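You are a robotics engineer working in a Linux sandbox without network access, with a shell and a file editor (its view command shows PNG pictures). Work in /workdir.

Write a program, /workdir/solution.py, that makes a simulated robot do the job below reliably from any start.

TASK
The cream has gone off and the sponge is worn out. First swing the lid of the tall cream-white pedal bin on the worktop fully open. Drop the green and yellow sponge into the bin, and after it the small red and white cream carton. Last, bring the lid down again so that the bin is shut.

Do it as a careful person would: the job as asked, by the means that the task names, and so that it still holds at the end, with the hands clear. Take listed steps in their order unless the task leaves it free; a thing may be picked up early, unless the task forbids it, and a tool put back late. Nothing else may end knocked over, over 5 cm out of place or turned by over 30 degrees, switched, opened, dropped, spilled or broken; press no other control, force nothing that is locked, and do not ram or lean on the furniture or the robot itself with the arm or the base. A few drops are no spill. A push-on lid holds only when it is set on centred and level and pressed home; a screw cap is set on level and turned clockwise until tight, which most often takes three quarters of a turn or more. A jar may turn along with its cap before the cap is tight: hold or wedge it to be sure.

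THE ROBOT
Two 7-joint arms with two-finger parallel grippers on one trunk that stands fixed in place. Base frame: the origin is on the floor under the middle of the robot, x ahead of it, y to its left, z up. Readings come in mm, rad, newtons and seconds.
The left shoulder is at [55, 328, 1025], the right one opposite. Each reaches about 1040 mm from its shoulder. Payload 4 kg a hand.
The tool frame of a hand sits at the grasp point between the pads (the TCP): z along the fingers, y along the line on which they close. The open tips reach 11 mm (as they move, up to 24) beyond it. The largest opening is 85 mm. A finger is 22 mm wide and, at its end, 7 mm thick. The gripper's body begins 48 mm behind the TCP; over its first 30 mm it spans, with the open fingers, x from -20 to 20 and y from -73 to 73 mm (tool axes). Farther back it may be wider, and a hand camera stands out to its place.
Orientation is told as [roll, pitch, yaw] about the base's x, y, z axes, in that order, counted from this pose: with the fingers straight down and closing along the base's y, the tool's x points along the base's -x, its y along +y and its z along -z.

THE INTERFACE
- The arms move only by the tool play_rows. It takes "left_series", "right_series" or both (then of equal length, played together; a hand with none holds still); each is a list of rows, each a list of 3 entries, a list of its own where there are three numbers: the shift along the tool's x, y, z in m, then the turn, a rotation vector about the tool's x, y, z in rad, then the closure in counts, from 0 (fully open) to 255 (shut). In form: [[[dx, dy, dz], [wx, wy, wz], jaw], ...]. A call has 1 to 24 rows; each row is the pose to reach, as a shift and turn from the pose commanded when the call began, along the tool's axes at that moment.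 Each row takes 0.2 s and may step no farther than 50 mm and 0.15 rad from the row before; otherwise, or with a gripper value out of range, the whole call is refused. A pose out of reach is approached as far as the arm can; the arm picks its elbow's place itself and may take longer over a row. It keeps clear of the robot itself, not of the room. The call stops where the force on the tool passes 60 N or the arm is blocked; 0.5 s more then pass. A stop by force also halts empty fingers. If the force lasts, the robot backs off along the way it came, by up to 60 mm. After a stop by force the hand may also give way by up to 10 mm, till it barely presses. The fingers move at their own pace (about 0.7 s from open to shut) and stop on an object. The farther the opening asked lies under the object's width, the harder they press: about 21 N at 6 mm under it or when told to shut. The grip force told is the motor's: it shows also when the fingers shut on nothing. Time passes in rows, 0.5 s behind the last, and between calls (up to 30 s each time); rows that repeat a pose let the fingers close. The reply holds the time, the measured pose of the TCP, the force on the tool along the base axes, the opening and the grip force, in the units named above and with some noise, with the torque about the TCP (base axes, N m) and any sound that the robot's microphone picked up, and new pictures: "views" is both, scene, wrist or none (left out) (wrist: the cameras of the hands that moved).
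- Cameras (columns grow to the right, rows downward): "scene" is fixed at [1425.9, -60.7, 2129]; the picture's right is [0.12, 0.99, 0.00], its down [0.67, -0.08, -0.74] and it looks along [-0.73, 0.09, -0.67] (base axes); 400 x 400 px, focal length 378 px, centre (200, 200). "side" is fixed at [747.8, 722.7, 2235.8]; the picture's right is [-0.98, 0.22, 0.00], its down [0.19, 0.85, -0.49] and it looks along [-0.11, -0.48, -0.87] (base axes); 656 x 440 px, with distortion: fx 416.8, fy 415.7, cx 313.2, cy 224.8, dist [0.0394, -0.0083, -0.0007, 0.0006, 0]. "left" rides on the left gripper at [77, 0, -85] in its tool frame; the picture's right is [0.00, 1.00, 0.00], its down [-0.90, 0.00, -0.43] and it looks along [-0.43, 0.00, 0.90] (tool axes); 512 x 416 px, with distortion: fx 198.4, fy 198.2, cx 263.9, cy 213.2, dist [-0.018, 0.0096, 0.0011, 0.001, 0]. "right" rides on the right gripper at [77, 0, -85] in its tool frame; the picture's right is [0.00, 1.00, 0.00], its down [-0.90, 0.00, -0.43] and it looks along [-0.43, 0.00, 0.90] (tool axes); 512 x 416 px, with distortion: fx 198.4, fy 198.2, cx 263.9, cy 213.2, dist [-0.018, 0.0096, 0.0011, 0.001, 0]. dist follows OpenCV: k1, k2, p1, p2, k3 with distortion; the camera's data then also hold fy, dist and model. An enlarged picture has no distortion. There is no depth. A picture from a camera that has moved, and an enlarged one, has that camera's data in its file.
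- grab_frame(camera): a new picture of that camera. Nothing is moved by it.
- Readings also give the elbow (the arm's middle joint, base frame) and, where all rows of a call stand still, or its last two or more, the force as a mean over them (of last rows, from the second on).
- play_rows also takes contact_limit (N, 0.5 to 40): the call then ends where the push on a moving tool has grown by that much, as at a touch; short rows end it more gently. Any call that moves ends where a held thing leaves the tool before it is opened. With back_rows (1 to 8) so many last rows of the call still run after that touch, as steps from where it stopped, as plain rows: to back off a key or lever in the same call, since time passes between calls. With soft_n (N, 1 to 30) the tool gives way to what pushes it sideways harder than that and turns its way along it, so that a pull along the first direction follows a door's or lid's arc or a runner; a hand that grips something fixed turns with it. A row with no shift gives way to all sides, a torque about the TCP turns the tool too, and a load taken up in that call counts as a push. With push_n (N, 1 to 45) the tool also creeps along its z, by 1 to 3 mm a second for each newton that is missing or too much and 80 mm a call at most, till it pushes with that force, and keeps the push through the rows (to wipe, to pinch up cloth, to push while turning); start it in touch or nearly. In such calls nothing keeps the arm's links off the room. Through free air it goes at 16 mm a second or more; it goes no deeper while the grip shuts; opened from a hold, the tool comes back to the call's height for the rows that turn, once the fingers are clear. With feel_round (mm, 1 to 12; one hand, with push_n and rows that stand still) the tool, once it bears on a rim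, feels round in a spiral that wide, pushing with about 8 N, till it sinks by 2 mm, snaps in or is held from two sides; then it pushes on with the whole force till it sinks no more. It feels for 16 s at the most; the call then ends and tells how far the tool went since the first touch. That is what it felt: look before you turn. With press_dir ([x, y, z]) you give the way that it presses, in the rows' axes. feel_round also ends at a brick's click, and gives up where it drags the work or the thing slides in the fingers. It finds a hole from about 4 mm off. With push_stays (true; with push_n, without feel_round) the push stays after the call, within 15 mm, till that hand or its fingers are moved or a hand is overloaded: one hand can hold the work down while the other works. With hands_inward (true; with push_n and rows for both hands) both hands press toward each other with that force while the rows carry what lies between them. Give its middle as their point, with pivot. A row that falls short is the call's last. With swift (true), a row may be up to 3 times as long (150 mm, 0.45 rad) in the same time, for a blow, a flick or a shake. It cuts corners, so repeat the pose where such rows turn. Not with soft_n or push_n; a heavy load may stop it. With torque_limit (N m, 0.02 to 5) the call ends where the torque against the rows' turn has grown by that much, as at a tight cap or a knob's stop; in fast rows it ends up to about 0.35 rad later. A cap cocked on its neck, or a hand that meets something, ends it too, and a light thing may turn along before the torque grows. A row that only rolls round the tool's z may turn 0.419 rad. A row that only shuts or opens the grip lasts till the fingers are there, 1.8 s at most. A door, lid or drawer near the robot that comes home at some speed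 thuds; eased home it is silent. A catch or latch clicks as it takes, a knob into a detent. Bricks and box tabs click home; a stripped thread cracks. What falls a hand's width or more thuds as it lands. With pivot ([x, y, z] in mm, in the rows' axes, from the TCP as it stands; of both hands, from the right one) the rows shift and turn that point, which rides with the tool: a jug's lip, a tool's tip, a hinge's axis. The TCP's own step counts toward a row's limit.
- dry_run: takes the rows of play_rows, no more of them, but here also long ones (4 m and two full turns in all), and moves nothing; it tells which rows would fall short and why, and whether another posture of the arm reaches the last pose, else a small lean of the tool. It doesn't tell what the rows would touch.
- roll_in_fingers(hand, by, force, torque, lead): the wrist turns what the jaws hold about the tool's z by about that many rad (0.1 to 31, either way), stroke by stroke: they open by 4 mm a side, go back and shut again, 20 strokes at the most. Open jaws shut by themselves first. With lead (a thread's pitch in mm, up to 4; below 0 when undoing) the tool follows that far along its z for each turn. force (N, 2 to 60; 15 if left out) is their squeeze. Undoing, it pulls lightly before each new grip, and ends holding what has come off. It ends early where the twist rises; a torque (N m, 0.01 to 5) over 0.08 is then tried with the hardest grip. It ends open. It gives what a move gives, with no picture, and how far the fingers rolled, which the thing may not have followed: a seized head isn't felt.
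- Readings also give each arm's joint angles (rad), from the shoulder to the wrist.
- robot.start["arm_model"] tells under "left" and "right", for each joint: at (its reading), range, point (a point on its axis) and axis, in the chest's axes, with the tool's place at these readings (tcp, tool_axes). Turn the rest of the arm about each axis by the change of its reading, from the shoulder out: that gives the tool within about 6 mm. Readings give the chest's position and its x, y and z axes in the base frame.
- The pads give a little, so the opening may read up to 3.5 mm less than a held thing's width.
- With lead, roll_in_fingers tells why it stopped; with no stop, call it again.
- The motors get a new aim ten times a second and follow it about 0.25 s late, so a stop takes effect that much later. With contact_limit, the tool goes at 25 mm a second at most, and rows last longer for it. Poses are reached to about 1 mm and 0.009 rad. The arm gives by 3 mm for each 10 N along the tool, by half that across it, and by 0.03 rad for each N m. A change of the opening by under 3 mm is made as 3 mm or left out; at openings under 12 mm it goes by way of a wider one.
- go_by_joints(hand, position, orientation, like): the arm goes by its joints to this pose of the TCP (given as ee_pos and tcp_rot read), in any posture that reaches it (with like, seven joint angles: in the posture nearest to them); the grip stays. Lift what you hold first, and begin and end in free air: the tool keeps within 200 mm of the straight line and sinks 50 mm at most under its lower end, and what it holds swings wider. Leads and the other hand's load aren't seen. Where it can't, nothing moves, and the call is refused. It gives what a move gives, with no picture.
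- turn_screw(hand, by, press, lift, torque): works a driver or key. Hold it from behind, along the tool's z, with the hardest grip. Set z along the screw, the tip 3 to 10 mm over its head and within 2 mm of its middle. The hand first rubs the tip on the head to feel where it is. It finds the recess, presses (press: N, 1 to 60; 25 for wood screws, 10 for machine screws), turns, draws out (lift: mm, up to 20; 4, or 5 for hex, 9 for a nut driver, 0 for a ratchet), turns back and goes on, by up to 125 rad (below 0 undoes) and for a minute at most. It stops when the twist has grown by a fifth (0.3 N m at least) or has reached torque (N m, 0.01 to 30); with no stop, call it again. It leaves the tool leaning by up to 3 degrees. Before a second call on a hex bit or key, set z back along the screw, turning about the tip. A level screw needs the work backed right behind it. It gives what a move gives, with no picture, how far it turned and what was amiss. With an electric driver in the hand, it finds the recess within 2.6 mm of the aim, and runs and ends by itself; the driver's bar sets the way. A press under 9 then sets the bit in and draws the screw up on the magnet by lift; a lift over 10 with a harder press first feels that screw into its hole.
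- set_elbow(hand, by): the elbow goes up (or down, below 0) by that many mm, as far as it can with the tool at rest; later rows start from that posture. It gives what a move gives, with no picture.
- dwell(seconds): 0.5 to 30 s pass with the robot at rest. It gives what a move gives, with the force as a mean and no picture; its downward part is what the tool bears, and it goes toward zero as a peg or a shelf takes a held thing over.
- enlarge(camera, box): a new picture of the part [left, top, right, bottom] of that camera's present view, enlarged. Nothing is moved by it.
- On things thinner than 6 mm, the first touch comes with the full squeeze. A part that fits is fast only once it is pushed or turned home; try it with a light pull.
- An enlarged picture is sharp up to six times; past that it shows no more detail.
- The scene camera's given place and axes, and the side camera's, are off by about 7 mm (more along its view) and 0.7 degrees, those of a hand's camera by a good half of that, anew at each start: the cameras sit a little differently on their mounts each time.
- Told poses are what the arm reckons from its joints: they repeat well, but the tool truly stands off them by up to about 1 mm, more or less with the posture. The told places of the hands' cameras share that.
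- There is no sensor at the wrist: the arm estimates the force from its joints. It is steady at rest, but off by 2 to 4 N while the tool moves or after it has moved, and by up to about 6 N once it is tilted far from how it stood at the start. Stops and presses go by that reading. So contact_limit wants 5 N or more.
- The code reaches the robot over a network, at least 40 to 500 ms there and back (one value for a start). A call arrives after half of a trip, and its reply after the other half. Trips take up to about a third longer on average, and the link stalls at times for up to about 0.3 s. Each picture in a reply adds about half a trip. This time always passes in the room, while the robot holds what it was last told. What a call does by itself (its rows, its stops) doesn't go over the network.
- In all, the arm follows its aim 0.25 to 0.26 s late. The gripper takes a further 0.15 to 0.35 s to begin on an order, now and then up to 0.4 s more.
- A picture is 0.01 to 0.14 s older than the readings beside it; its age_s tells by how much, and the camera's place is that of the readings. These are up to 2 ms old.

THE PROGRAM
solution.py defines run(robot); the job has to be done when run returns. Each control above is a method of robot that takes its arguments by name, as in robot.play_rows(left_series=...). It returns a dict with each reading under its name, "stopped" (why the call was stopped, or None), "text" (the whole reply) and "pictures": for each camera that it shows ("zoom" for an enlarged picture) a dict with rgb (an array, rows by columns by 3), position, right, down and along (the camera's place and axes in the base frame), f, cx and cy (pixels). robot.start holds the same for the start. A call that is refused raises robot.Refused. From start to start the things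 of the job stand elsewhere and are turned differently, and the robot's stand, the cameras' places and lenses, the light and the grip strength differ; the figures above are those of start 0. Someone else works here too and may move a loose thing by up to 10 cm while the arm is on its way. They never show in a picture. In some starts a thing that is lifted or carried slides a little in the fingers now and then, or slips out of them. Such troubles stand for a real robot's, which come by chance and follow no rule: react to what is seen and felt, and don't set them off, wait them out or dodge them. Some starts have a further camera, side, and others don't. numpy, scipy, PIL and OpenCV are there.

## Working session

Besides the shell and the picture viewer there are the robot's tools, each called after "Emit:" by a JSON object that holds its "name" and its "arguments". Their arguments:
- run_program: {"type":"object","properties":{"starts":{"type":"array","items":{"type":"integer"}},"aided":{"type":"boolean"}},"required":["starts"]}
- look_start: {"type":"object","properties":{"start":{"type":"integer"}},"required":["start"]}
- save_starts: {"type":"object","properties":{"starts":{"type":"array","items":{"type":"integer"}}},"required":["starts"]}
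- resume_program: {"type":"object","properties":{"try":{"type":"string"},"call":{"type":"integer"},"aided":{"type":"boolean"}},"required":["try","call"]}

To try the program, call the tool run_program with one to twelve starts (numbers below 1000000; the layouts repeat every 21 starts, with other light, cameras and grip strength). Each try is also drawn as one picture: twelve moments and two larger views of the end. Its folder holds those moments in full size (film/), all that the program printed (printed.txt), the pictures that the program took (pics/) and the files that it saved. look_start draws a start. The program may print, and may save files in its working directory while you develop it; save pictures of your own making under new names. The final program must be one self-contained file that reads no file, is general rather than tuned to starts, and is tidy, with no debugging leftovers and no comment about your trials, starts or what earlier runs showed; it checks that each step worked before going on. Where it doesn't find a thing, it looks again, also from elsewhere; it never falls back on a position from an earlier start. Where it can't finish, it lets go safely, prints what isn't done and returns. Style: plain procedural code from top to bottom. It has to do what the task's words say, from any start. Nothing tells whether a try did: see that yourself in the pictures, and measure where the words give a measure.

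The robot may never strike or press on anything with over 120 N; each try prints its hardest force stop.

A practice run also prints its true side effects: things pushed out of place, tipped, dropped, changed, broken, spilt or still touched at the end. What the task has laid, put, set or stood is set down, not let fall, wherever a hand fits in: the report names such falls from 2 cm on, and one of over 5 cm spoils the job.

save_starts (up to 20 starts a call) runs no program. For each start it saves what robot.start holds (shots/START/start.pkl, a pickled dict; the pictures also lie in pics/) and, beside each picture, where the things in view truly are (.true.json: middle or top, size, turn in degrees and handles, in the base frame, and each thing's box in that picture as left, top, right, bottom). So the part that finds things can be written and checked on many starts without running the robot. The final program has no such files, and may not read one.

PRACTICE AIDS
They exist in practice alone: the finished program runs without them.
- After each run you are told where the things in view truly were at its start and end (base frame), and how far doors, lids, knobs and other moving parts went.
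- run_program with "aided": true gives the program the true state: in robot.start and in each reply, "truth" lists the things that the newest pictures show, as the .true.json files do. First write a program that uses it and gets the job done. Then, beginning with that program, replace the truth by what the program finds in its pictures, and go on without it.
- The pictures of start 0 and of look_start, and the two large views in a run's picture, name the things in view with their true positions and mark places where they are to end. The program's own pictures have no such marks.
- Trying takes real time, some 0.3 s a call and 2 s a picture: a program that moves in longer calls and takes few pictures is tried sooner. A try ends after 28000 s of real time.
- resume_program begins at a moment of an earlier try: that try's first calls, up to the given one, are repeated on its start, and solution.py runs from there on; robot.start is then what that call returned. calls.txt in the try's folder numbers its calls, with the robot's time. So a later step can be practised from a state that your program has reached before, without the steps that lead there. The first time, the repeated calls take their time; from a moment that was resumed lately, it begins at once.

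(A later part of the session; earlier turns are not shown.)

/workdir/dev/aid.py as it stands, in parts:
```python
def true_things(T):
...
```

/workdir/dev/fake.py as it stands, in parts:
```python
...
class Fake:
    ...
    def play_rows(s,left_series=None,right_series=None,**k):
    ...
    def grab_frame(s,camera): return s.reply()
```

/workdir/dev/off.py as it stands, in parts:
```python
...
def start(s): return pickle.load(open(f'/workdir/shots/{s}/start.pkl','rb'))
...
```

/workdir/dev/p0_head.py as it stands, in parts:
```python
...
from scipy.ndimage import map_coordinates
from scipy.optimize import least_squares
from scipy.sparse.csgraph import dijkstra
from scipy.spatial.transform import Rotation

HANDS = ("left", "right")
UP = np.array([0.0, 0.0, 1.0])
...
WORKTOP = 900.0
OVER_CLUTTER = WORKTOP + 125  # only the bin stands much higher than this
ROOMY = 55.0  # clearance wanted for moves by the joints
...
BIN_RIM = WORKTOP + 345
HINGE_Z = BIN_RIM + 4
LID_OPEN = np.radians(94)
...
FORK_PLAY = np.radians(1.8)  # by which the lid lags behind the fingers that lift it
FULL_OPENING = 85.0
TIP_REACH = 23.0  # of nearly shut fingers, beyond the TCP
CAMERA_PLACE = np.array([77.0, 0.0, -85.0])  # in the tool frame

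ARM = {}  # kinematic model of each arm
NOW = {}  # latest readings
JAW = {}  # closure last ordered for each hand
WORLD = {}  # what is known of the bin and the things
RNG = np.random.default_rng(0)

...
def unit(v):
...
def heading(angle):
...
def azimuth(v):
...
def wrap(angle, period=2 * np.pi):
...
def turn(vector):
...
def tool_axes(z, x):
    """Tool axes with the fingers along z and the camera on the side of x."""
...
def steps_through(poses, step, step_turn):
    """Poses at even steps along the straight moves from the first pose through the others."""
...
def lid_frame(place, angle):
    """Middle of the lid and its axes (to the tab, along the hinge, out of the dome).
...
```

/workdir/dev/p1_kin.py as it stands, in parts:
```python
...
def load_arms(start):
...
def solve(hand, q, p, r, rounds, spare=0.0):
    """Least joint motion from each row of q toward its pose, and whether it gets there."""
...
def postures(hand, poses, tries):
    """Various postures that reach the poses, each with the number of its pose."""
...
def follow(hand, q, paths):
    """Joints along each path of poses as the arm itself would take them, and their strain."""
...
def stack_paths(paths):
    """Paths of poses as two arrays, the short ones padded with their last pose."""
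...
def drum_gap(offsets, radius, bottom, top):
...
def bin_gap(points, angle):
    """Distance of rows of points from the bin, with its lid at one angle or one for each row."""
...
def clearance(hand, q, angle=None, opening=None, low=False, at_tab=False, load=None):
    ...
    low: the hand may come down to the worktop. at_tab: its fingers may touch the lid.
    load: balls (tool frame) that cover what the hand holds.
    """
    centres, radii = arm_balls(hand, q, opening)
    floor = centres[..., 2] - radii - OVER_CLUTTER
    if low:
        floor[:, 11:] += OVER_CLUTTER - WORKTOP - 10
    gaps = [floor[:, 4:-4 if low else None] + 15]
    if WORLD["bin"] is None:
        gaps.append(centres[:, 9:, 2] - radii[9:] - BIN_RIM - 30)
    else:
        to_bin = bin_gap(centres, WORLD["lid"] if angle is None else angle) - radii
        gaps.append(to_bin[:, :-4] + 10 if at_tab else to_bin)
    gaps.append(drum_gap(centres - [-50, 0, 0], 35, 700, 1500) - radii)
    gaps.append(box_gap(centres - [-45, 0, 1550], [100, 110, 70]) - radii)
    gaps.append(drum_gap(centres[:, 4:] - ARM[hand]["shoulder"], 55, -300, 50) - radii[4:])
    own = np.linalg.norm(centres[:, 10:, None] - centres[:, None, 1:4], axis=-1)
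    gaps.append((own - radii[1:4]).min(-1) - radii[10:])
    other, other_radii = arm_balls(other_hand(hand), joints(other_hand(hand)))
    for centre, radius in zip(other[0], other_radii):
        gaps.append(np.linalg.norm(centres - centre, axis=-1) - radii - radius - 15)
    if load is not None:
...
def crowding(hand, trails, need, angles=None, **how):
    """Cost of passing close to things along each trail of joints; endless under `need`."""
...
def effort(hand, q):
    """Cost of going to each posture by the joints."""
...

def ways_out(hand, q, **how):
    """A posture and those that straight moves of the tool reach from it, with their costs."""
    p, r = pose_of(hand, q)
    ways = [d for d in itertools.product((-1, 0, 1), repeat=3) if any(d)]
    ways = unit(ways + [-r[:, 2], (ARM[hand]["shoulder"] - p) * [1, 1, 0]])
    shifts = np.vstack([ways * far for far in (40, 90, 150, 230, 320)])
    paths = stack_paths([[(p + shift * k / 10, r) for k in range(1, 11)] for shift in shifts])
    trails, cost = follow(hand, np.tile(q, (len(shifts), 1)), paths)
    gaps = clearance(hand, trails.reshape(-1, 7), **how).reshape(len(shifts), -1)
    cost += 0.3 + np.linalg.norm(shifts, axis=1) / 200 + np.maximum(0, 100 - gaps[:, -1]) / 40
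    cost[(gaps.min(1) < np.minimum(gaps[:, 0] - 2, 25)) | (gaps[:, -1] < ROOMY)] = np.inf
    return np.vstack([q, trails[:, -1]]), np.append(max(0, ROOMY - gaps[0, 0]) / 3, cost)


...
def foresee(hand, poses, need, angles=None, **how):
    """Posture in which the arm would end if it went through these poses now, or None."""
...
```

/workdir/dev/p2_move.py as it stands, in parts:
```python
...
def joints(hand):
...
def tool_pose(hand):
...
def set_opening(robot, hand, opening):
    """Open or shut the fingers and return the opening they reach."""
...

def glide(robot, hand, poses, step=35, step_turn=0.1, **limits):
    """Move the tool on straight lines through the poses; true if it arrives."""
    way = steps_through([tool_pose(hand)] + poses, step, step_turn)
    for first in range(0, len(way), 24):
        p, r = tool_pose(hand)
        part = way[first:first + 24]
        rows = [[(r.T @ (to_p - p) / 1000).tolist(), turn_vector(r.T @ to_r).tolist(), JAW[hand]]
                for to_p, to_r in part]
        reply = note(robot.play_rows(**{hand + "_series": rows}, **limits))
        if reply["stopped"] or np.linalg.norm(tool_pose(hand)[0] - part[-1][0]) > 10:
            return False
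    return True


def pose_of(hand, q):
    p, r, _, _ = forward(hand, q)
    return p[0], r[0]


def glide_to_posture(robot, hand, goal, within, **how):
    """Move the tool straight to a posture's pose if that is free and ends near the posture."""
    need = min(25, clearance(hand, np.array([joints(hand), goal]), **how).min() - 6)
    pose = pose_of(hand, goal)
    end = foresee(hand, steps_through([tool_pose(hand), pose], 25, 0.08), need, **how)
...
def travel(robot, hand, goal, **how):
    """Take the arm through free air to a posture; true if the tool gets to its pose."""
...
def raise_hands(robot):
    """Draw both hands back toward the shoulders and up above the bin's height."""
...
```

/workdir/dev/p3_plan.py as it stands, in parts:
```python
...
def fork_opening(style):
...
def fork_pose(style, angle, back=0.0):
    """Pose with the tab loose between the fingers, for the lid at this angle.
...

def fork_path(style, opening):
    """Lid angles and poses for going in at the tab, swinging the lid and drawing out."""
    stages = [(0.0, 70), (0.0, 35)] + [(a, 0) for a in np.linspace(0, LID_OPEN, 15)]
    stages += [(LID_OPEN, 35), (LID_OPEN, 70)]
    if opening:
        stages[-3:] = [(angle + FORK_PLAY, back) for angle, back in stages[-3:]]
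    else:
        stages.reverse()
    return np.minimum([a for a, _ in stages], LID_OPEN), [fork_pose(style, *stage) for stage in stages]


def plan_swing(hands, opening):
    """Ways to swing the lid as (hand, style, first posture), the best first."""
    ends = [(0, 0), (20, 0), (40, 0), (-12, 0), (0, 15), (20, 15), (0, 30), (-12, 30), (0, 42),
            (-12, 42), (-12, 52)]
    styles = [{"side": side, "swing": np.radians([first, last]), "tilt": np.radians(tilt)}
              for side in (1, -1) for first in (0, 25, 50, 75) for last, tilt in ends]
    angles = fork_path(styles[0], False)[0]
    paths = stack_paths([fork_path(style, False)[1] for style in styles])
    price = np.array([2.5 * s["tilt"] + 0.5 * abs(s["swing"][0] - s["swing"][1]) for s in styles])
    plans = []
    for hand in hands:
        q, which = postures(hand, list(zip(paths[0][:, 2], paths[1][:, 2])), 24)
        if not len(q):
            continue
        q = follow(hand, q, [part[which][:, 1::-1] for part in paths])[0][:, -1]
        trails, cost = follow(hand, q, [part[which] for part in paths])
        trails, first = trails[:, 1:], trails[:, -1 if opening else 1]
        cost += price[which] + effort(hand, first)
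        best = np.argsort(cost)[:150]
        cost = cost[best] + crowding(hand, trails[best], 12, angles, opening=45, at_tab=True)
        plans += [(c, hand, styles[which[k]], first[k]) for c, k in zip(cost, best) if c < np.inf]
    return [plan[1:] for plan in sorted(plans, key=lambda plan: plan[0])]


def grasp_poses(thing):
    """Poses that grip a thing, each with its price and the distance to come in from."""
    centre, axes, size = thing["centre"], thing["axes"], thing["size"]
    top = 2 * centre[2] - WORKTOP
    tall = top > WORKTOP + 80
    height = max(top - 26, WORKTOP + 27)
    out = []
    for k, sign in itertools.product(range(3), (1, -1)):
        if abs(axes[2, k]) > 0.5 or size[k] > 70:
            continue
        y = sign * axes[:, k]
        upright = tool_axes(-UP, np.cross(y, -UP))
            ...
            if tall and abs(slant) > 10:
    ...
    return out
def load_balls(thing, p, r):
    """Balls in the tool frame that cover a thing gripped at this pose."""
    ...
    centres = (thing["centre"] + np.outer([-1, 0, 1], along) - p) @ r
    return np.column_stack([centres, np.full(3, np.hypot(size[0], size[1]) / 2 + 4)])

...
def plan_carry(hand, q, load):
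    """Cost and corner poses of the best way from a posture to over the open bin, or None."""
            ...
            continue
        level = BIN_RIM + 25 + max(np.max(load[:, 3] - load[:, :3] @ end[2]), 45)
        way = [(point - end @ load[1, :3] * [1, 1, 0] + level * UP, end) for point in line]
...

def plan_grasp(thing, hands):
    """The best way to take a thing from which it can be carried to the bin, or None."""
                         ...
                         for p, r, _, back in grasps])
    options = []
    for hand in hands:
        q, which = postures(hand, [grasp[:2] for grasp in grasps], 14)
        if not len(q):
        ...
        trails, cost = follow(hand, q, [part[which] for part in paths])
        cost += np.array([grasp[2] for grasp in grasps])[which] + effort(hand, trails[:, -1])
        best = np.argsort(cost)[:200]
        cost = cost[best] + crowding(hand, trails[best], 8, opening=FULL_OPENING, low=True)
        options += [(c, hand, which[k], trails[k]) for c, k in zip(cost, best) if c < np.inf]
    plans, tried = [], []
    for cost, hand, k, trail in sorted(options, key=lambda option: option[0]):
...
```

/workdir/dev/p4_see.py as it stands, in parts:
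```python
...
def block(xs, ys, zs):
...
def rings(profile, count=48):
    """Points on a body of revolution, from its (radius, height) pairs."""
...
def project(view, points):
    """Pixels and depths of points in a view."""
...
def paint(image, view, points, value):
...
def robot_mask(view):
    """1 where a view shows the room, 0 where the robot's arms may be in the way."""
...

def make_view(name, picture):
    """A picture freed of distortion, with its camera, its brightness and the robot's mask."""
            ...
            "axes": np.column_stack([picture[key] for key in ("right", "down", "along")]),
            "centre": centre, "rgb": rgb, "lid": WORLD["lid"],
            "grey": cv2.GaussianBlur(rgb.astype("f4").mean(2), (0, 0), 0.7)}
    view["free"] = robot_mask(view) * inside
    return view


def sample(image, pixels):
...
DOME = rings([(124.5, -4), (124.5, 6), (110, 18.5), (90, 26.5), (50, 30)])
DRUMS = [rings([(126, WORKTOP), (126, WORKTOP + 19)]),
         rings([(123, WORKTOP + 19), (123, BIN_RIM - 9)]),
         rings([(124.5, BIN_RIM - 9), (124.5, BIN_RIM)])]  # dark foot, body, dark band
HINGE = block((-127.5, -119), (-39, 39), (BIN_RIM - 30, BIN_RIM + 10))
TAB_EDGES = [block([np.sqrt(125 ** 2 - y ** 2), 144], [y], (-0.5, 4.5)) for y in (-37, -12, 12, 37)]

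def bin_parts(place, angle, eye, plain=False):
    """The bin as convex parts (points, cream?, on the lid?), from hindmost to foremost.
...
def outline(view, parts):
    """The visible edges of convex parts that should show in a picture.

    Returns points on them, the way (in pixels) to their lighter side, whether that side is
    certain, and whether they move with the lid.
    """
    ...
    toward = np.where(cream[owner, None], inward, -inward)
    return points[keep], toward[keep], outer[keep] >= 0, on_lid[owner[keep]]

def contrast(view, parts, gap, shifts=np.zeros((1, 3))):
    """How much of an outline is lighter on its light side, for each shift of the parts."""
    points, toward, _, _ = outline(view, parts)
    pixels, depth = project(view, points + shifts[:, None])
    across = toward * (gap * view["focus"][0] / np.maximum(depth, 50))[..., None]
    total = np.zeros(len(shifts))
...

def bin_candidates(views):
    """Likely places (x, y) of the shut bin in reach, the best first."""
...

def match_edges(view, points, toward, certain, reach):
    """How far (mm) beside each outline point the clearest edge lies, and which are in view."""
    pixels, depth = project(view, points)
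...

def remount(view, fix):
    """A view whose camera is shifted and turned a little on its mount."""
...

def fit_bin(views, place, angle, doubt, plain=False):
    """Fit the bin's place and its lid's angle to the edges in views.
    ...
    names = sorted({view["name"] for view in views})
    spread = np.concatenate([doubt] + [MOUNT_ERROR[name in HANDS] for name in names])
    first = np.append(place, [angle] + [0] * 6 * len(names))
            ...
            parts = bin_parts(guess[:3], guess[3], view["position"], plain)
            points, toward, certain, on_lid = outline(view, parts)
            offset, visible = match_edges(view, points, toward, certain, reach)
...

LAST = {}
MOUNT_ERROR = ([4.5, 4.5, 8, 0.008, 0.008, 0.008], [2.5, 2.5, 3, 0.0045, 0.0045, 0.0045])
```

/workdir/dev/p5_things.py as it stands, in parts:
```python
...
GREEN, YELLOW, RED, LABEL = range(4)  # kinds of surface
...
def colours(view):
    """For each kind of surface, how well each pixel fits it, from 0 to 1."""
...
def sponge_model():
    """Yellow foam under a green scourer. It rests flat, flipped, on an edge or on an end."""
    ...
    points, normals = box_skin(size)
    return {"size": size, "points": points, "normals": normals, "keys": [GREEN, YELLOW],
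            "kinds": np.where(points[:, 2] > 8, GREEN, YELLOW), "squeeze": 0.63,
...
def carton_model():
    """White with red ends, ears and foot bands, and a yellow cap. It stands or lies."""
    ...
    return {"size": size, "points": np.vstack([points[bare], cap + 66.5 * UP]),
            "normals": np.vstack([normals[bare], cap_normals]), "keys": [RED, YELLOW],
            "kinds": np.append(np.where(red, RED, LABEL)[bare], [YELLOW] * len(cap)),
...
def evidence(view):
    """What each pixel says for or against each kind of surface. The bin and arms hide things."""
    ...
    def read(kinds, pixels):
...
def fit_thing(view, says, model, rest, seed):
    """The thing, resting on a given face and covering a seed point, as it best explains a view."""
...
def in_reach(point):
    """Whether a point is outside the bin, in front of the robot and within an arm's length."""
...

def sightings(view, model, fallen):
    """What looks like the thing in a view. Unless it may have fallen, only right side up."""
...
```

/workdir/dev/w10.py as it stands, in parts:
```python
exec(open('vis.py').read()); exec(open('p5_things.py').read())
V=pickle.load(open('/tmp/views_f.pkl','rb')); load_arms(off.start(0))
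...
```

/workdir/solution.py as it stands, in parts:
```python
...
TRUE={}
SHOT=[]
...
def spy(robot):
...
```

```bash
cd /workdir/dev && mkdir -p old && cp p*.py old/ && python3 - <<'EOF'
import re
def sub(f,a,b,n=1):
    s=open(f).read(); assert s.count(a)>=1,(f,a); open(f,'w').write(s.replace(a,b) if n==0 else s.replace(a,b,n))
def between(f,a,b,new):
    s=open(f).read(); i=s.index(a); j=s.index(b,i) if b else len(s); open(f,'w').write(s[:i]+new+s[j:])

# ---- head
sub('p0_head.py','from scipy.optimize import least_squares\nfrom scipy.sparse.csgraph import dijkstra\n','')
sub('p0_head.py','CAMERA_PLACE = np.array([77.0, 0.0, -85.0])  # in the tool frame\n',
'''CAMERA_PLACE = np.array([77.0, 0.0, -85.0])  # in the tool frame
FIXED_MOUNT_ERROR = [4.5, 4.5, 8, 0.008, 0.008, 0.008]  # shift and turn, in the camera's axes
HAND_MOUNT_ERROR = [2.5, 2.5, 3, 0.0045, 0.0045, 0.0045]
''')
sub('p0_head.py','WORLD = {}  # what is known of the bin and the things\n','''MOUNT = {}  # correction found for each camera's mount
WORLD = {}  # the bin's place, how far off that may be, and the lid's angle
''')
# ---- clearance
between('p1_kin.py','    if WORLD["bin"] is None:','    gaps.append(drum_gap(centres - [-50','''    to_bin = bin_gap(centres, WORLD["lid"] if angle is None else angle) - radii - WORLD["doubt"]
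    gaps.append(to_bin[:, :-4] + 10 if at_tab else to_bin)
''')
# ---- moving
sub('p2_move.py','''def glide(robot''','''def holds(hand):
    """Whether the fingers press on something. They are never told to shut on each other."""
    return NOW[hand + "_gripper_force"] > 2


def glide(robot''')
sub('p2_move.py','''        reply = note(robot.play_rows(**{hand + "_series": rows}, **limits))
        if reply["stopped"] or np.linalg.norm(tool_pose(hand)[0] - part[-1][0]) > 10:
            return False
    return True
''','''        try:
            reply = note(robot.play_rows(**{hand + "_series": rows}, **limits))
        except robot.Refused:
            return False
        if reply["stopped"] or np.linalg.norm(tool_pose(hand)[0] - part[-1][0]) > 10:
            return False
    return True


def retrace(robot, hand, poses, step):
    """Take the tool back to the beginning of a way on which it has stopped."""
    way = poses[:1] + steps_through(poses, 12, 0.06)
    gaps = [np.linalg.norm(p - tool_pose(hand)[0]) for p, _ in way]
    return glide(robot, hand, way[np.argmin(gaps):0:-2] + way[:1], step=step)
''')
# ---- plans
between('p3_plan.py','def fork_path','def plan_swing','''def fork_path(style, opening):
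    """Lid angles and poses for going in at the tab, swinging the lid and drawing out."""
    first, last = WORLD["lid"], (LID_OPEN + FORK_PLAY) * opening
    stages = [(first, 70), (first, 35)] + [(angle, 0) for angle in np.linspace(first, last, 15)]
    stages += [(last, 35), (last, 70)]
    angles = np.minimum([angle for angle, _ in stages], LID_OPEN)
    return angles, [fork_pose(style, *stage) for stage in stages]


''')
between('p3_plan.py','def plan_swing','def grasp_poses','''def plan_swing(opening, tried):
    """The best way to swing the lid as (hand, style, first posture), or None.

    The postures are sought at the open end of the swing, where there are the fewest.
    """
    ends = [(0, 0), (20, 0), (40, 0), (-12, 0), (0, 15), (20, 15), (0, 30), (-12, 30), (0, 42),
            (-12, 42), (-12, 52)]
    styles = [{"side": side, "swing": np.radians([first, last]), "tilt": np.radians(tilt)}
              for side in (1, -1) for first in (0, 25, 50, 75) for last, tilt in ends]
    order = -1 if opening else 1
    angles = fork_path(styles[0], opening)[0][::order]
    paths = stack_paths([fork_path(style, opening)[1][::order] for style in styles])
    price = np.array([2.5 * s["tilt"] + 0.5 * abs(s["swing"][0] - s["swing"][1]) for s in styles])
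    plans = []
    for hand in HANDS:
        q, which = postures(hand, list(zip(paths[0][:, 2], paths[1][:, 2])), 24)
        if not len(q):
            continue
        q = follow(hand, q, [part[which][:, 1::-1] for part in paths])[0][:, -1]
        trails, cost = follow(hand, q, [part[which] for part in paths])
        trails, first = trails[:, 1:], trails[:, -1 if opening else 1]
        cost += price[which] + effort(hand, first) + repetition(hand, first, tried)
        best = np.argsort(cost)[:150]
        cost = cost[best] + crowding(hand, trails[best], 12, angles, opening=45, at_tab=True)
        plans += [(c, hand, styles[which[k]], first[k]) for c, k in zip(cost, best) if c < np.inf]
    return min(plans, key=lambda plan: plan[0])[1:] if plans else None


''')
sub('p1_kin.py','def ways_out(','''def repetition(hand, q, tried):
    """Cost of each posture for being like one that has already failed."""
    return sum(3 * (np.abs(q - other).max(1) < 0.6) for used, other in tried if used == hand)


def ways_out(''')
sub('p3_plan.py','height = max(top - 26, WORKTOP + 27)','height = max(top - 19, WORKTOP + 27)')
sub('p3_plan.py','def plan_grasp(thing, hands):','def plan_grasp(thing, tried):')
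sub('p3_plan.py','''    options = []
    for hand in hands:
        q, which = postures(hand, [grasp''','''    options = []
    for hand in HANDS:
        q, which = postures(hand, [grasp''')
sub('p3_plan.py','''effort(hand, trails[:, -1])
''','''effort(hand, trails[:, -1])
        cost += repetition(hand, trails[:, -1], tried)
''')
between('p3_plan.py','    plans, tried = [], []',None,'''    plans, weighed = [], []
    for cost, hand, k, trail in sorted(options, key=lambda option: option[0]):
        if len(weighed) >= (6 if plans else 30):
            break
        if any(hand == h and np.abs(trail[0] - q).max() < 0.5 for h, q in weighed):
            continue
        weighed.append((hand, trail[0]))
        p, r, _, back = grasps[k]
        lifted = solve(hand, trail[:1], p + 50 * UP, r, 6)[0][0]
        carry = plan_carry(hand, lifted, load_balls(thing, p, r))
        if carry:
            plans.append((cost + carry[0], hand, trail[-1], (p, r, back)))
    return min(plans, key=lambda plan: plan[0])[1:] if plans else None


def viewpoints(target, bearing, height, distance):
    """Poses whose camera sees the target from about this bearing and height, with prices."""
    out = []
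    for off, rise, far, roll in itertools.product((0, 20, -20, 45, -45), (0, 15, -15),
                                                  (1, 0.8, 1.3), (0, 45, -45)):
        up = height + np.radians(rise)
        sight = -heading(bearing + np.radians(off)) * np.cos(up) - UP * np.sin(up)
        r = tool_axes(sight, UP) @ turn([0, 0, np.radians(roll)]) @ turn([0, 0.12, 0])
        price = abs(off) / 25 + abs(rise) / 20 + 3 * abs(far - 1) + abs(roll) / 60
        out.append((target - sight * distance * far - r @ CAMERA_PLACE, r, price))
    return out


def viewpoints_over_bin():
    """Poses whose camera sees the floor of the open bin between the fingers, with prices."""
    out = []
    for swing, dip, rise in itertools.product(range(-75, 76, 25), (60, 50, 40), (220, 260)):
        ahead = heading(azimuth(WORLD["bin"]) + np.radians(swing))
        r = tool_axes(ahead * np.cos(np.radians(dip)) - UP * np.sin(np.radians(dip)), UP)
        eye = np.append(WORLD["bin"][:2], BIN_RIM + rise) - 25 * ahead
        out.append((eye - r @ CAMERA_PLACE, r, (60 - dip) / 20))
    return out


def go_to_view(robot, hands, views):
    """Take one of the hands to the best of the viewpoints; returns that hand, or None."""
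    options = []
    for hand in hands:
        q, which = postures(hand, [view[:2] for view in views], 6)
        cost = np.array([view[2] for view in views])[which] + effort(hand, q)
        cost += crowding(hand, q[:, None], ROOMY - 15)
        options += [(cost[k], hand, q[k]) for k in np.argsort(cost)[:3] if cost[k] < np.inf]
    for _, hand, q in sorted(options, key=lambda option: option[0]):
        if travel(robot, hand, q):
            return hand
        rest(robot, hand)
    return None


''')
sub('p3_plan.py','level = BIN_RIM + 25 +','level = BIN_RIM + 35 +')
sub('p3_plan.py','np.hypot(size[0], size[1]) / 2 + 4','np.hypot(size[0], size[1]) / 2 + 6')
# ---- seeing
sub('p4_see.py','''"centre": centre, "rgb": rgb, "lid": WORLD["lid"],''','''"centre": centre, "rgb": rgb,''')
sub('p4_see.py','''    view["free"] = robot_mask(view) * inside
    return view
''','''    view = remount(view, MOUNT[name])
    view["free"] = robot_mask(view) * inside
    return view


def look(robot, cameras):
    """A new view from each of the cameras."""
    return [make_view(name, note(robot.grab_frame(camera=name))["pictures"][name])
            for name in cameras]


def look_closer(robot, view, point, radius):
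    """The view and, if the point is in it, an enlarged one of the point's surroundings."""
    pixel, depth = project(view, point)
    half = radius * view["focus"][0] / max(depth, radius)
    box = np.clip([pixel - half, pixel + half], 0, view["rgb"].shape[1::-1]).astype(int)
    if depth < radius or np.min(box[1] - box[0]) < half:
        return [view]
    reply = note(robot.enlarge(camera=view["name"], box=box.ravel().tolist()))
    return [view, make_view(view["name"], reply["pictures"]["zoom"])]
''')
s=open('p4_see.py').read(); i=s.index('def remount'); j=s.index('def fit_bin'); rm=s[i:j]; s=s[:i]+s[j:]
s=s.replace('def make_view',rm+'def make_view',1); open('p4_see.py','w').write(s)
sub('p4_see.py','''    Returns points on them, the way (in pixels) to their lighter side, whether that side is
    certain, and whether they move with the lid.''','''    Returns points on them, the way (in pixels) to their lighter side, how sure that side is
    (2: cream on a dark part, 1: cream on the room, 0: the tab on the room), and whether they
    move with the lid.''')
sub('p4_see.py','''    return points[keep], toward[keep], outer[keep] >= 0, on_lid[owner[keep]]''','''    sure = np.where(outer >= 0, 2, cream[owner])
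    return points[keep], toward[keep], sure[keep], on_lid[owner[keep]]''')
sub('p4_see.py','''    points, toward, _, _ = outline(view, parts)
    pixels, depth = project(view, points + shifts[:, None])
    across = toward * ''','''    points, toward, sure, _ = outline(view, parts)
    pixels, depth = project(view, points[sure > 0] + shifts[:, None])
    across = toward[sure > 0] * ''')
sub('p4_see.py','points, toward, certain, on_lid = outline','points, toward, sure, on_lid = outline')
sub('p4_see.py','match_edges(view, points, toward, certain, reach)\n            shares','match_edges(view, points, toward, sure == 2, reach)\n            shares')
sub('p4_see.py','''[MOUNT_ERROR[name in HANDS] for name in names])''','''[HAND_MOUNT_ERROR if name in HANDS else FIXED_MOUNT_ERROR
                                       for name in names])''')
sub('p4_see.py','''TAB_EDGES = ''','''HULL = np.vstack([DRUMS[1], DOME + HINGE_Z * UP])
TAB_EDGES = ''')
between('p4_see.py','def bin_candidates','def match_edges','''def guess_bin(views, wrong):
    """The likeliest place of the shut bin within reach, away from those that proved wrong."""
    shifts = block(range(-52, 53, 15), range(-52, 53, 15), [0])
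    places, scores = [], []
    for anchor in block(range(180, 1000, 120), range(-840, 841, 120), [0]):
        places.append(anchor + shifts)
        scores.append(sum(contrast(view, [(HULL + anchor, True, False)], 18, shifts)
                          for view in views))
    places, scores = np.vstack(places), np.concatenate(scores)
    for place in wrong:
        scores[np.linalg.norm(places[:, :2] - place[:2], axis=1) < 130] *= 0.6
    return places[scores.argmax()]


''')
between('p4_see.py','LAST = {}',None,'''def locate_bin(views, place, angle):
    """The bin in views from two sides, near a place and with its lid near an angle, or None."""
    shifts = block(range(-120, 121, 8), range(-120, 121, 8), [0])
    hull = [(HULL + place * [1, 1, 0], True, False)]
    scores = sum(contrast(view, bin_parts(place, angle, view["position"]) if angle else hull,
                          10, shifts) for view in views)
    place = place + shifts[scores.argmax()]
    doubt = [30, 30, 0.2, 0.05] if angle else [30, 30, 1e-3, 1e-4]
    place, angle, fixes, _ = fit_bin(views, place, angle, doubt, plain=not angle)
    trued = [remount(view, fixes[view["name"]]) for view in views]
    fronts = np.radians(np.arange(0, 360, 3))
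    scores = np.array([
        sum(contrast(view, bin_parts([*place[:2], front], angle, view["position"]), 3)[0]
            for view in trued) for front in place[2] + fronts])
    margin = scores.max() - scores[np.abs(wrap(fronts - fronts[scores.argmax()])) > 0.4].max()
    place[2] = wrap(place[2] + fronts[scores.argmax()])
    place, angle, fixes, shares = fit_bin(views, place, angle, [10, 10, 0.05, doubt[3]])
    DEBUG.update(margin=margin, shares=shares, fit=(place, angle))
    return (place, angle, fixes) if margin > 12 and np.median(shares) > 0.45 else None


def mouth_is_open(views):
    """Whether any view shows the dark inside of the bin where the shut lid would be."""
    mouth = rings([(radius, BIN_RIM) for radius in (25, 50, 70, 85)], 24) + WORLD["bin"] * [1, 1, 0]
    greys = []
    for view in views:
        pixels, depth = project(view, mouth)
        free = (sample(view["free"], pixels) > 0.9) & (depth > 50)
        if free.mean() > 0.35 and view["position"][2] > BIN_RIM + 50:
            greys.append(np.median(sample(view["grey"], pixels[free])))
    DEBUG.update(greys=greys)
    return min(greys, default=255) < 80


def bin_has_moved(views):
    """Whether the views show the bin clearly better at another place than where it was."""
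    span = np.arange(-112, 113, 8)
    shifts, total = block(span, span, [0]), 0
    for view in views:
        parts = bin_parts(WORLD["bin"], WORLD["lid"], view["position"])
        scores = contrast(view, parts, 8, shifts).reshape(len(span), -1)
        slack = 3 if view["name"] in HANDS else 9
        total += cv2.dilate(scores, np.ones((slack, slack)))
    here = total[len(span) // 2, len(span) // 2]
    DEBUG.update(here=here, best=total.max(), shift=shifts[total.argmax()])
    return total.max() > 1.25 * here + 15


''')
between('p5_things.py','def sightings',None,'''def sightings(view, model, lost_at):
    """What looks like the thing in a view: right side up, or fallen near where it was lost."""
    says, found = evidence(view), []
    for key in model["keys"]:
        patches = (says[key, 1:-1, 1:-1] > 0.1).astype("u1")
        patches = cv2.morphologyEx(patches, cv2.MORPH_CLOSE, np.ones((3, 3)))
        _, _, stats, middles = cv2.connectedComponentsWithStats(patches)
        for area, middle in zip(stats[1:, 4], middles[1:]):
            ray = view["axes"] @ np.append((middle - view["centre"]) / view["focus"], 1)
            for k, rest in enumerate(model["rests"]):
                level = WORKTOP + 0.85 * np.abs(rest[2]) @ model["size"]
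                depth = (level - view["position"][2]) / min(ray[2], -1e-3)
                seed = view["position"] + depth * ray
                fallen = lost_at is not None and np.linalg.norm((seed - lost_at)[:2]) < 400
                fitting = 150 < area * (depth / view["focus"][0]) ** 2 < 12000
                if fitting and (fallen or (k, key) == (0, model["keys"][0])) and in_reach(seed):
                    found.append(fit_thing(view, says, model, rest, seed))
    found.sort(key=lambda fit: -fit["score"])
    return [fit for k, fit in enumerate(found) if in_reach(fit["centre"]) and all(
        np.linalg.norm(fit["centre"] - other["centre"]) > 90 for other in found[:k])]


def spot(views, model, lost_at, least, wrong=()):
    """The most convincing sighting of the thing, or None. Refuted places count for less."""
    best, most = None, least
    for view in views:
        for fit in sightings(view, model, lost_at):
            worth = fit["share"] * (1 if view["name"] in HANDS else 0.85)
            worth *= 0.6 ** sum(np.linalg.norm(fit["centre"] - place) < 60 for place in wrong)
            if worth > most:
                best, most = fit, worth
    return best


def shows_in_bin(views, model):
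    """Whether a view through the bin's mouth shows enough of the thing's colours."""
    for view in views:
        mouth = np.zeros(view["free"].shape, "f4")
        paint(mouth, view, rings([(95, BIN_RIM)]) + WORLD["bin"] * [1, 1, 0], 1)
        coloured = (colours(view)[model["marks"]] > 0.6).any(0) * mouth * view["free"]
        area = coloured.sum() * ((view["position"][2] - WORKTOP) / view["focus"][0]) ** 2
        DEBUG.update(area=area)
        if area > 350:
            return True
    return False


''')
sub('p5_things.py','"keys": [GREEN, YELLOW],','"keys": [GREEN, YELLOW], "marks": [GREEN, YELLOW],')
sub('p5_things.py','"keys": [RED, YELLOW],','"keys": [RED, YELLOW], "marks": [RED],')
EOF
cat > p6_job.py <<'EOF'
# ---------------------------------------------------------------- the lid

def rest_both(robot):
    return all([rest(robot, hand) for hand in HANDS])


def survey_bin(robot, spread=0.8):
    """Look at the bin with both hands, one from each side; true if that fixes its place."""
    WORLD["doubt"] = 45
    target = np.append(WORLD["bin"][:2], BIN_RIM - 45 + 50 * WORLD["lid"])
    views = []
    for hand, off in zip(HANDS, (-spread, spread)):
        go_to_view(robot, [hand], viewpoints(target, azimuth(-target) + off, 0.6, 480))
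        view, = look(robot, [hand])
        views += look_closer(robot, view, target + 45 * UP, 190 + 25 * WORLD["lid"])
        rest(robot, hand)
    found = locate_bin(views, WORLD["bin"], WORLD["lid"])
    if found:
        place, angle, fixes = found
        WORLD.update(bin=place, doubt=0, lid=angle if WORLD["lid"] else 0.0)
        for hand in HANDS:
            MOUNT[hand] = MOUNT[hand] + fixes[hand]
    return bool(found)


def find_bin(robot):
    """Find the shut bin and the way it faces; true if it is found."""
    views = [make_view(*named) for named in robot.start["pictures"].items()]
    raise_hands(robot)
    wrong = []
    for spread in (0.8, 1.15, 0.5, 0.95, 0.65):
        views = views[-6:] + look(robot, MOUNT)
        WORLD["bin"] = guess_bin(views, wrong)
        if survey_bin(robot, spread):
            return True
        wrong.append(WORLD["bin"])
    return False


def find_bin_again(robot):
    """Measure anew the place of a bin that may have been shifted; true if it is found."""
    WORLD["doubt"] = 45
    rest_both(robot)
    return any(survey_bin(robot, spread) for spread in (0.8, 1.15, 0.5))


def measure_lid(robot, hand):
    """Update the lid's angle from all cameras, with the given hand near the tab."""
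    views = look(robot, MOUNT)
    near = [view for view in views if view["name"] == hand]
    if mouth_is_open(views):
        WORLD["lid"] = fit_bin(near, WORLD["bin"], LID_OPEN, [2, 2, 0.01, 0.03])[1]
    else:
        WORLD["lid"] = 0.0


def fork_lid(robot, hand, poses):
    """Slip the fingers round the tab, swing the lid, ease it home and draw out."""
    went = (glide(robot, hand, poses[:3], step=15, contact_limit=12)
            and glide(robot, hand, poses[3:-3], step=14)
            and glide(robot, hand, poses[-3:-2], step=1.5))
    if went:
        glide(robot, hand, poses[-2:], step=15)
    else:
        retrace(robot, hand, poses[:-2], 5)
    measure_lid(robot, hand)


def swing_lid(robot, opening):
    """Open the lid fully or shut it; true once the pictures show it so."""
    tried, checked = [], False
    for _ in range(6):
        plan = plan_swing(opening, tried)
        if plan:
            hand, style, posture = plan
            angles, poses = fork_path(style, opening)
            set_opening(robot, hand, fork_opening(style))
            if not (travel(robot, hand, posture) and foresee(
                    hand, poses, 8, angles, opening=45, at_tab=True) is not None):
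                tried.append((hand, posture))
                set_opening(robot, hand, FULL_OPENING)
                rest(robot, hand)
                continue
            if checked or not bin_has_moved(look(robot, MOUNT)):
                tried.append((hand, posture))
                fork_lid(robot, hand, poses)
            set_opening(robot, hand, FULL_OPENING)
            if WORLD["lid"] > LID_OPEN - np.radians(3.5) if opening else WORLD["lid"] == 0:
                return rest(robot, hand) or True
        before = WORLD["bin"]
        if not find_bin_again(robot):
            return False
        checked = np.linalg.norm((WORLD["bin"] - before)[:2]) < 10
    return False


# ---------------------------------------------------------------- the sponge and the carton

def search(robot, model, lost_at, wrong):
    """Look for the thing with all cameras, then from places round the bin; it or None."""
    rest_both(robot)
    views = look(robot, MOUNT)
    if bin_has_moved(views) and find_bin_again(robot):
        views = look(robot, MOUNT)
    thing = spot(views, model, lost_at, 0.2, wrong)
    middle, front = np.append(WORLD["bin"][:2], WORKTOP), azimuth(-WORLD["bin"])
    targets = [middle + far * heading(front + off)
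               for off, far in ((1.4, 380), (-1.4, 380), (0, 190), (2.3, 330), (-2.3, 330))]
    for target in targets:
        if thing:
            break
        hand = go_to_view(robot, HANDS, viewpoints(target, front, 0.95, 400))
        if hand:
            thing = spot(look(robot, [hand]), model, lost_at, 0.2, wrong)
            rest(robot, hand)
    return thing


def grasp_moved_along(p, r, thing, seen, most):
    """The grasp, moved along with a thing that is now seen a little off; None if too far off."""
    sides = np.hstack([seen["axes"], -seen["axes"]]).T[np.tile(seen["size"] < 70, 2)]
    across = unit(r[:, 1] * [1, 1, 0])
    side = sides[(sides @ across).argmax()]
    shift, spin = seen["centre"] - thing["centre"], wrap(azimuth(side) - azimuth(across))
    if np.linalg.norm(shift) > most or abs(shift[2]) > 1 or side @ across < 0.93:
        return None
    spin = turn(spin * UP)
    return seen["centre"] + spin @ (p - thing["centre"]), spin @ r


def draw_back(robot, hand):
    """Draw the open hand back along its fingers until it is above the things on the worktop."""
    p, r = tool_pose(hand)
    if p[2] < OVER_CLUTTER + 70:
        glide(robot, hand, [(p - r[:, 2] * (OVER_CLUTTER + 75 - p[2]) / max(-r[2, 2], 0.6), r)])


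def close_in(robot, hand, model, thing, grasp, lost_at):
    """From above the thing, come down round it, steering by the hand's pictures.

    Returns the thing as last seen (or None), and whether the fingers now stand round it.
    """
    p, r, back = grasp
    for first, last, most in ((back, 65, 40), (65, 0, 12)):
        seen = spot(look(robot, [hand]), model, lost_at, 0.35)
        pose = seen and grasp_moved_along(p, r, thing, seen, most)
        if not pose:
            return seen, False
        thing, (p, r) = seen, pose
        way = [(p - r[:, 2] * gap, r) for gap in (first, last)]
        whole = steps_through([tool_pose(hand), way[0], pose], 20, 0.08)
        if foresee(hand, whole, 2, low=True) is None or not glide(
                robot, hand, way, contact_limit=12):
            return thing, False
    return thing, True


def pick_up(robot, model, lost_at):
    """Find the thing and grip it. Returns the hand and the balls that cover its load, or None."""
    thing, tried, wrong = None, [], []
    for _ in range(10):
        thing = thing or search(robot, model, lost_at, wrong)
        if not thing:
            return None
        plan, seen = plan_grasp(thing, tried), None
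        if plan:
            hand, posture, grasp = plan
            tried.append((hand, posture))
            if not travel(robot, hand, posture):
                rest(robot, hand)
                continue
            seen, around = close_in(robot, hand, model, thing, grasp, lost_at)
            if around:
                p, r = tool_pose(hand)
                width = seen["size"][np.abs(r[:, 1] @ seen["axes"]).argmax()]
                set_opening(robot, hand, model["squeeze"] * width)
                if holds(hand):
                    return hand, load_balls(seen, p, r)
                set_opening(robot, hand, FULL_OPENING)
            if around or NOW["stopped"]:
                seen, lost_at = None, thing["centre"]
            draw_back(robot, hand)
        if not seen:
            wrong.append(thing["centre"])
        thing = seen
    return None


def carry_over_bin(robot, hand, load):
    """Lift the load and take it over the bin's mouth; true if it is still held there.

    If it is held but cannot be dropped, it is set down again where it was.
    """
    p, r = tool_pose(hand)
    way = [(p + 50 * UP, r)]
    if glide(robot, hand, way, step=15) and holds(hand):
        plan = plan_carry(hand, joints(hand), load)
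        way += plan[1] if plan else []
        if plan and glide(robot, hand, way[1:]) and not bin_has_moved(look(robot, MOUNT)):
            return holds(hand)
    if holds(hand):
        retrace(robot, hand, way, 30)
        glide(robot, hand, [(p, r)], contact_limit=8)
    return False


def look_into_bin(robot, model):
    """Whether the thing shows in the bin from straight above."""
    hand = go_to_view(robot, HANDS, viewpoints_over_bin())
    return bool(hand) and shows_in_bin(look(robot, [hand]), model)


def drop_in_bin(robot, model):
    """Take the thing from the worktop and drop it into the open bin; true once it is in."""
    lost_at, dropped = None, False
    for _ in range(6):
        held = pick_up(robot, model, lost_at)
        if not held:
            break
        hand, load = held
        dropped = carry_over_bin(robot, hand, load)
        set_opening(robot, hand, FULL_OPENING)
        lost_at = tool_pose(hand)[0]
        if dropped and shows_in_bin(look(robot, [hand]), model):
            return True
        draw_back(robot, hand)
        rest(robot, hand)
        if lost_at[2] > BIN_RIM and look_into_bin(robot, model):
            return True
    return dropped and not held


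# ---------------------------------------------------------------- the job

def do_steps(robot):
    """Do the steps in their order and return how many of them are done."""
    if not (find_bin(robot) and swing_lid(robot, opening=True)):
        return 0
    if not drop_in_bin(robot, sponge_model()):
        return 1
    if not drop_in_bin(robot, carton_model()):
        return 2
    if not (find_bin_again(robot) and swing_lid(robot, opening=False)):
        return 3
    return 4


def run(robot):
    note(robot.start)
    load_arms(robot.start)
    JAW.update(left=0, right=0)
    MOUNT.update({camera: np.zeros(6) for camera in robot.start["pictures"]})
    WORLD.update(bin=None, doubt=0, lid=0.0)
    done = do_steps(robot)
    rest_both(robot)
    steps = ["open the lid", "drop the sponge into the bin", "drop the carton into the bin",
             "shut the lid"]
    print("Not done: " + ", ".join(steps[done:]) + "." if steps[done:] else "The job is done.")
EOF
cat > spy.py <<'EOF'


# dev only
import json,time,functools
np.set_printoptions(precision=2,suppress=True,linewidth=250)
DEBUG={}; TRUE={}; SHOT=[]; STACK=[]
LOG=open('log.txt','w')
def log(*a): print('%6.1f'%NOW.get('t',0),'  '*len(STACK),*a,file=LOG,flush=True)
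def brief(x):
    if isinstance(x,dict):
        if 'centre' in x and 'share' in x:
            s='<%s az%.0f up%.0f sh%.2f'%(x['centre'].round(),np.degrees(azimuth(x['axes'][:,0])),x['axes'][2,2],x['share'])
            k='sponge' if x['size'][0]>80 else 'single cream carton'
            if k in TRUE: s+=' ERR %s'%(x['centre']-TRUE[k]['centre'])[:2].round()
            return s+'>'
        if 'rgb' in x: return x['name']
        if 'rests' in x: return 'sponge' if x['size'][0]>80 else 'carton'
        return '{'+' '.join('%s:%s'%(k,brief(v)) for k,v in x.items())+'}'
    if isinstance(x,(list,tuple)): return '['+' '.join(map(brief,x[:5]))+']' if len(x)<9 else '[%d]'%len(x)
    if isinstance(x,np.ndarray): return str(x) if x.size<8 else '~'
    if isinstance(x,float): return '%.2f'%x
    return str(x)
def traced(name,show=()):
    f=globals()[name]
    @functools.wraps(f)
    def g(*a,**k):
        STACK.append(name); DEBUG.clear(); t=time.process_time()
        try: r=f(*a,**k)
        finally: STACK.pop()
        extra=''
        if name in('survey_bin','measure_lid'):
            extra='bin %s lid %.1f'%(WORLD['bin'],np.degrees(WORLD['lid']))
            if 'pedal bin lid' in TRUE and 'pedal bin' in TRUE:
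                W=true_things(TRUE); m,ax=lid_frame(WORLD['bin'],WORLD['lid']); m2,ax2=lid_frame(W['bin'],W['lid'])
                extra+=' TABERR %s truelid %.1f'%(((m+ax[:,0]*135-m2-ax2[:,0]*135)@ax2).round(),np.degrees(W['lid']))
        if name in('glide','set_opening'):
            h=a[1]; extra='%s F%s w%s/%s %s %s'%(tool_pose(h)[0].round(),NOW[h+'_contact_force'],NOW[h+'_gripper_width'],NOW[h+'_gripper_force'],NOW['stopped'] or '',[l for l in NOW['text'].split('\n') if not l.startswith(('left_','right_','chest','t:','left joints allow','right joints allow'))] or '')
        quiet=(name in('rest','travel') and r) or (name=='glide' and r and 'travel' in STACK)
        if not quiet: log(name,*[brief(a[i]) for i in show if i<len(a)],'->',brief(r),brief(DEBUG) if DEBUG else '',extra,'cpu%.0f'%(time.process_time()-t))
        DEBUG.clear()
        return r
    globals()[name]=g
for n,s in dict(glide=(1,),set_opening=(1,2),travel=(1,),rest=(1,),retrace=(1,),plan_swing=(0,),plan_grasp=(),go_to_view=(1,),guess_bin=(),locate_bin=(),mouth_is_open=(),bin_has_moved=(),spot=(0,),shows_in_bin=(),survey_bin=(),measure_lid=(),fork_lid=(),swing_lid=(),search=(),close_in=(),pick_up=(),carry_over_bin=(),look_into_bin=(),drop_in_bin=(1,),find_bin=(),find_bin_again=()).items(): traced(n,s)
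_note=note
def note(reply):
    for t in reply.get('truth',[]): TRUE[t['name']]=t
    return _note(reply)
_mv=make_view
def make_view(name,picture):
    if NOW['t']>0:
        SHOT.append(dict(tag='/'.join(STACK),cam=name,T=dict(TRUE),t=NOW['t'],q={h:joints(h).tolist() for h in HANDS},w={h:NOW[h+'_gripper_width'] for h in HANDS},mount=MOUNT[name].tolist(),bin=None if WORLD['bin'] is None else list(WORLD['bin']),lid=float(WORLD['lid'])))
        json.dump(SHOT,open('shots.json','w'))
    return _mv(name,picture)
EOF
cat > build.sh <<'EOF'
cd /workdir/dev
cat p0_head.py p1_kin.py p2_move.py p3_plan.py p4_see.py p5_things.py p6_job.py > core.py
if [ "$1" = spy ]; then cat core.py spy.py aid.py $2 > ../solution.py; else grep -v 'DEBUG\.' core.py > ../solution.py; fi
python3 -m pyflakes ../solution.py 2>/dev/null; wc -l ../solution.py
EOF
bash build.sh spy; grep -n "" ../runs/008_start32/calls.txt | sed -n 1,12p | cut -c1-160
```

```text
1547 ../solution.py
1:1 2.6 s play_rows
2:2 5.2 s play_rows
3:3 5.3 s grab_frame
4:4 5.5 s grab_frame
5:5 5.7 s grab_frame
6:6 8.1 s play_rows
7:7 11.4 s go_by_joints
8:8 14.9 s go_by_joints
9:9 18.3 s go_by_joints
10:10 21.8 s go_by_joints
11:11 21.9 s grab_frame
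12:12 22.1 s enlarge
```

Emit:
{"name": "run_program", "arguments": {"starts": [0,3], "aided": true}}

```text
start 0: the program ran to its end; ended at 297 s after 141 calls; force stops 0; side effects: none; picture: runs/011_start0/film.png
truly, at the start (base frame, mm): pedal bin lid middle [777.0, 37.0, 1263.0], turned to -0.0 degrees (shut 0.0, open 94.0); sponge middle [663.0, 557.0, 916.0]; pedal bin middle [777.0, 38.0, 1072.0], turned 6.0 degrees; single cream carton middle [682.0, -447.0, 966.0], turned 4.0 degrees; lid middle [682.0, -447.0, 1031.0], turned 4.0 degrees
truly, at the end (base frame, mm): pedal bin lid middle [777.0, 37.0, 1263.0], turned to -0.0 degrees (shut 0.0, open 94.0); sponge middle [819.0, 121.0, 971.0]; pedal bin middle [777.0, 38.0, 1072.0], turned 6.0 degrees
truly, parts that move: pedal bin lid turns from 0 (shut) to 94 (open) degrees: -0 at the start, -0 to 94 on the way, -0 at the end; pedal turns from 0 (shut) to 6 (open) degrees: -0 at the start, -0 to -0 on the way, -0 at the end; top left drawer unit drawer slides from 0 (shut) to 475 (open) mm: 0 at the start, 0 to 0 on the way, 0 at the end; second left drawer unit drawer slides from 0 (shut) to 475 (open) mm: 0 at the start, 0 to 0 on the way, 0 at the end; hob power key slides from 0 (shut) to 2 (open) mm: -0 at the start, -0 to -0 on the way, -0 at the end; back left ring key slides from 0 (shut) to 2 (open) mm: -0 at the start, -0 to -0 on the way, -0 at the end; front left ring key slides from 0 (shut) to 2 (open) mm: -0 at the start, -0 to -0 on the way, -0 at the end; middle ring key slides from 0 (shut) to 2 (open) mm: -0 at the start, -0 to -0 on the way, -0 at the end
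The job is done.

start 3: the program ran to its end; ended at 329 s after 143 calls; force stops 0; side effects: none; picture: runs/011_start3/film.png
truly, at the start (base frame, mm): pedal bin lid middle [466.0, 516.0, 1263.0], turned to -0.0 degrees (shut 0.0, open 94.0); sponge middle [122.0, 757.0, 916.0]; pedal bin middle [465.0, 516.0, 1072.0], turned 50.0 degrees; single cream carton middle [750.0, 286.0, 966.0], turned -55.0 degrees; pedal middle [579.0, 419.0, 939.0], turned to -0.0 degrees (shut 0.0, open 6.0); lid middle [750.0, 286.0, 1031.0], turned -55.0 degrees
truly, at the end (base frame, mm): pedal bin lid middle [466.0, 516.0, 1263.0], turned to -0.0 degrees (shut 0.0, open 94.0); pedal bin middle [465.0, 516.0, 1072.0], turned 50.0 degrees
truly, parts that move: pedal bin lid turns from 0 (shut) to 94 (open) degrees: -0 at the start, -0 to 94 on the way, -0 at the end; pedal turns from 0 (shut) to 6 (open) degrees: -0 at the start, -0 to -0 on the way, -0 at the end; top left drawer unit drawer slides from 0 (shut) to 475 (open) mm: 0 at the start, 0 to 0 on the way, 0 at the end; hob power key slides from 0 (shut) to 2 (open) mm: -0 at the start, -0 to -0 on the way, -0 at the end; back left ring key slides from 0 (shut) to 2 (open) mm: -0 at the start, -0 to -0 on the way, -0 at the end; second left drawer unit drawer slides from 0 (shut) to 475 (open) mm: 0 at the start, 0 to 0 on the way, 0 at the end; front left ring key slides from 0 (shut) to 2 (open) mm: -0 at the start, -0 to -0 on the way, -0 at the end; middle ring key slides from 0 (shut) to 2 (open) mm: -0 at the start, -0 to -0 on the way, -0 at the end
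The job is done.
```

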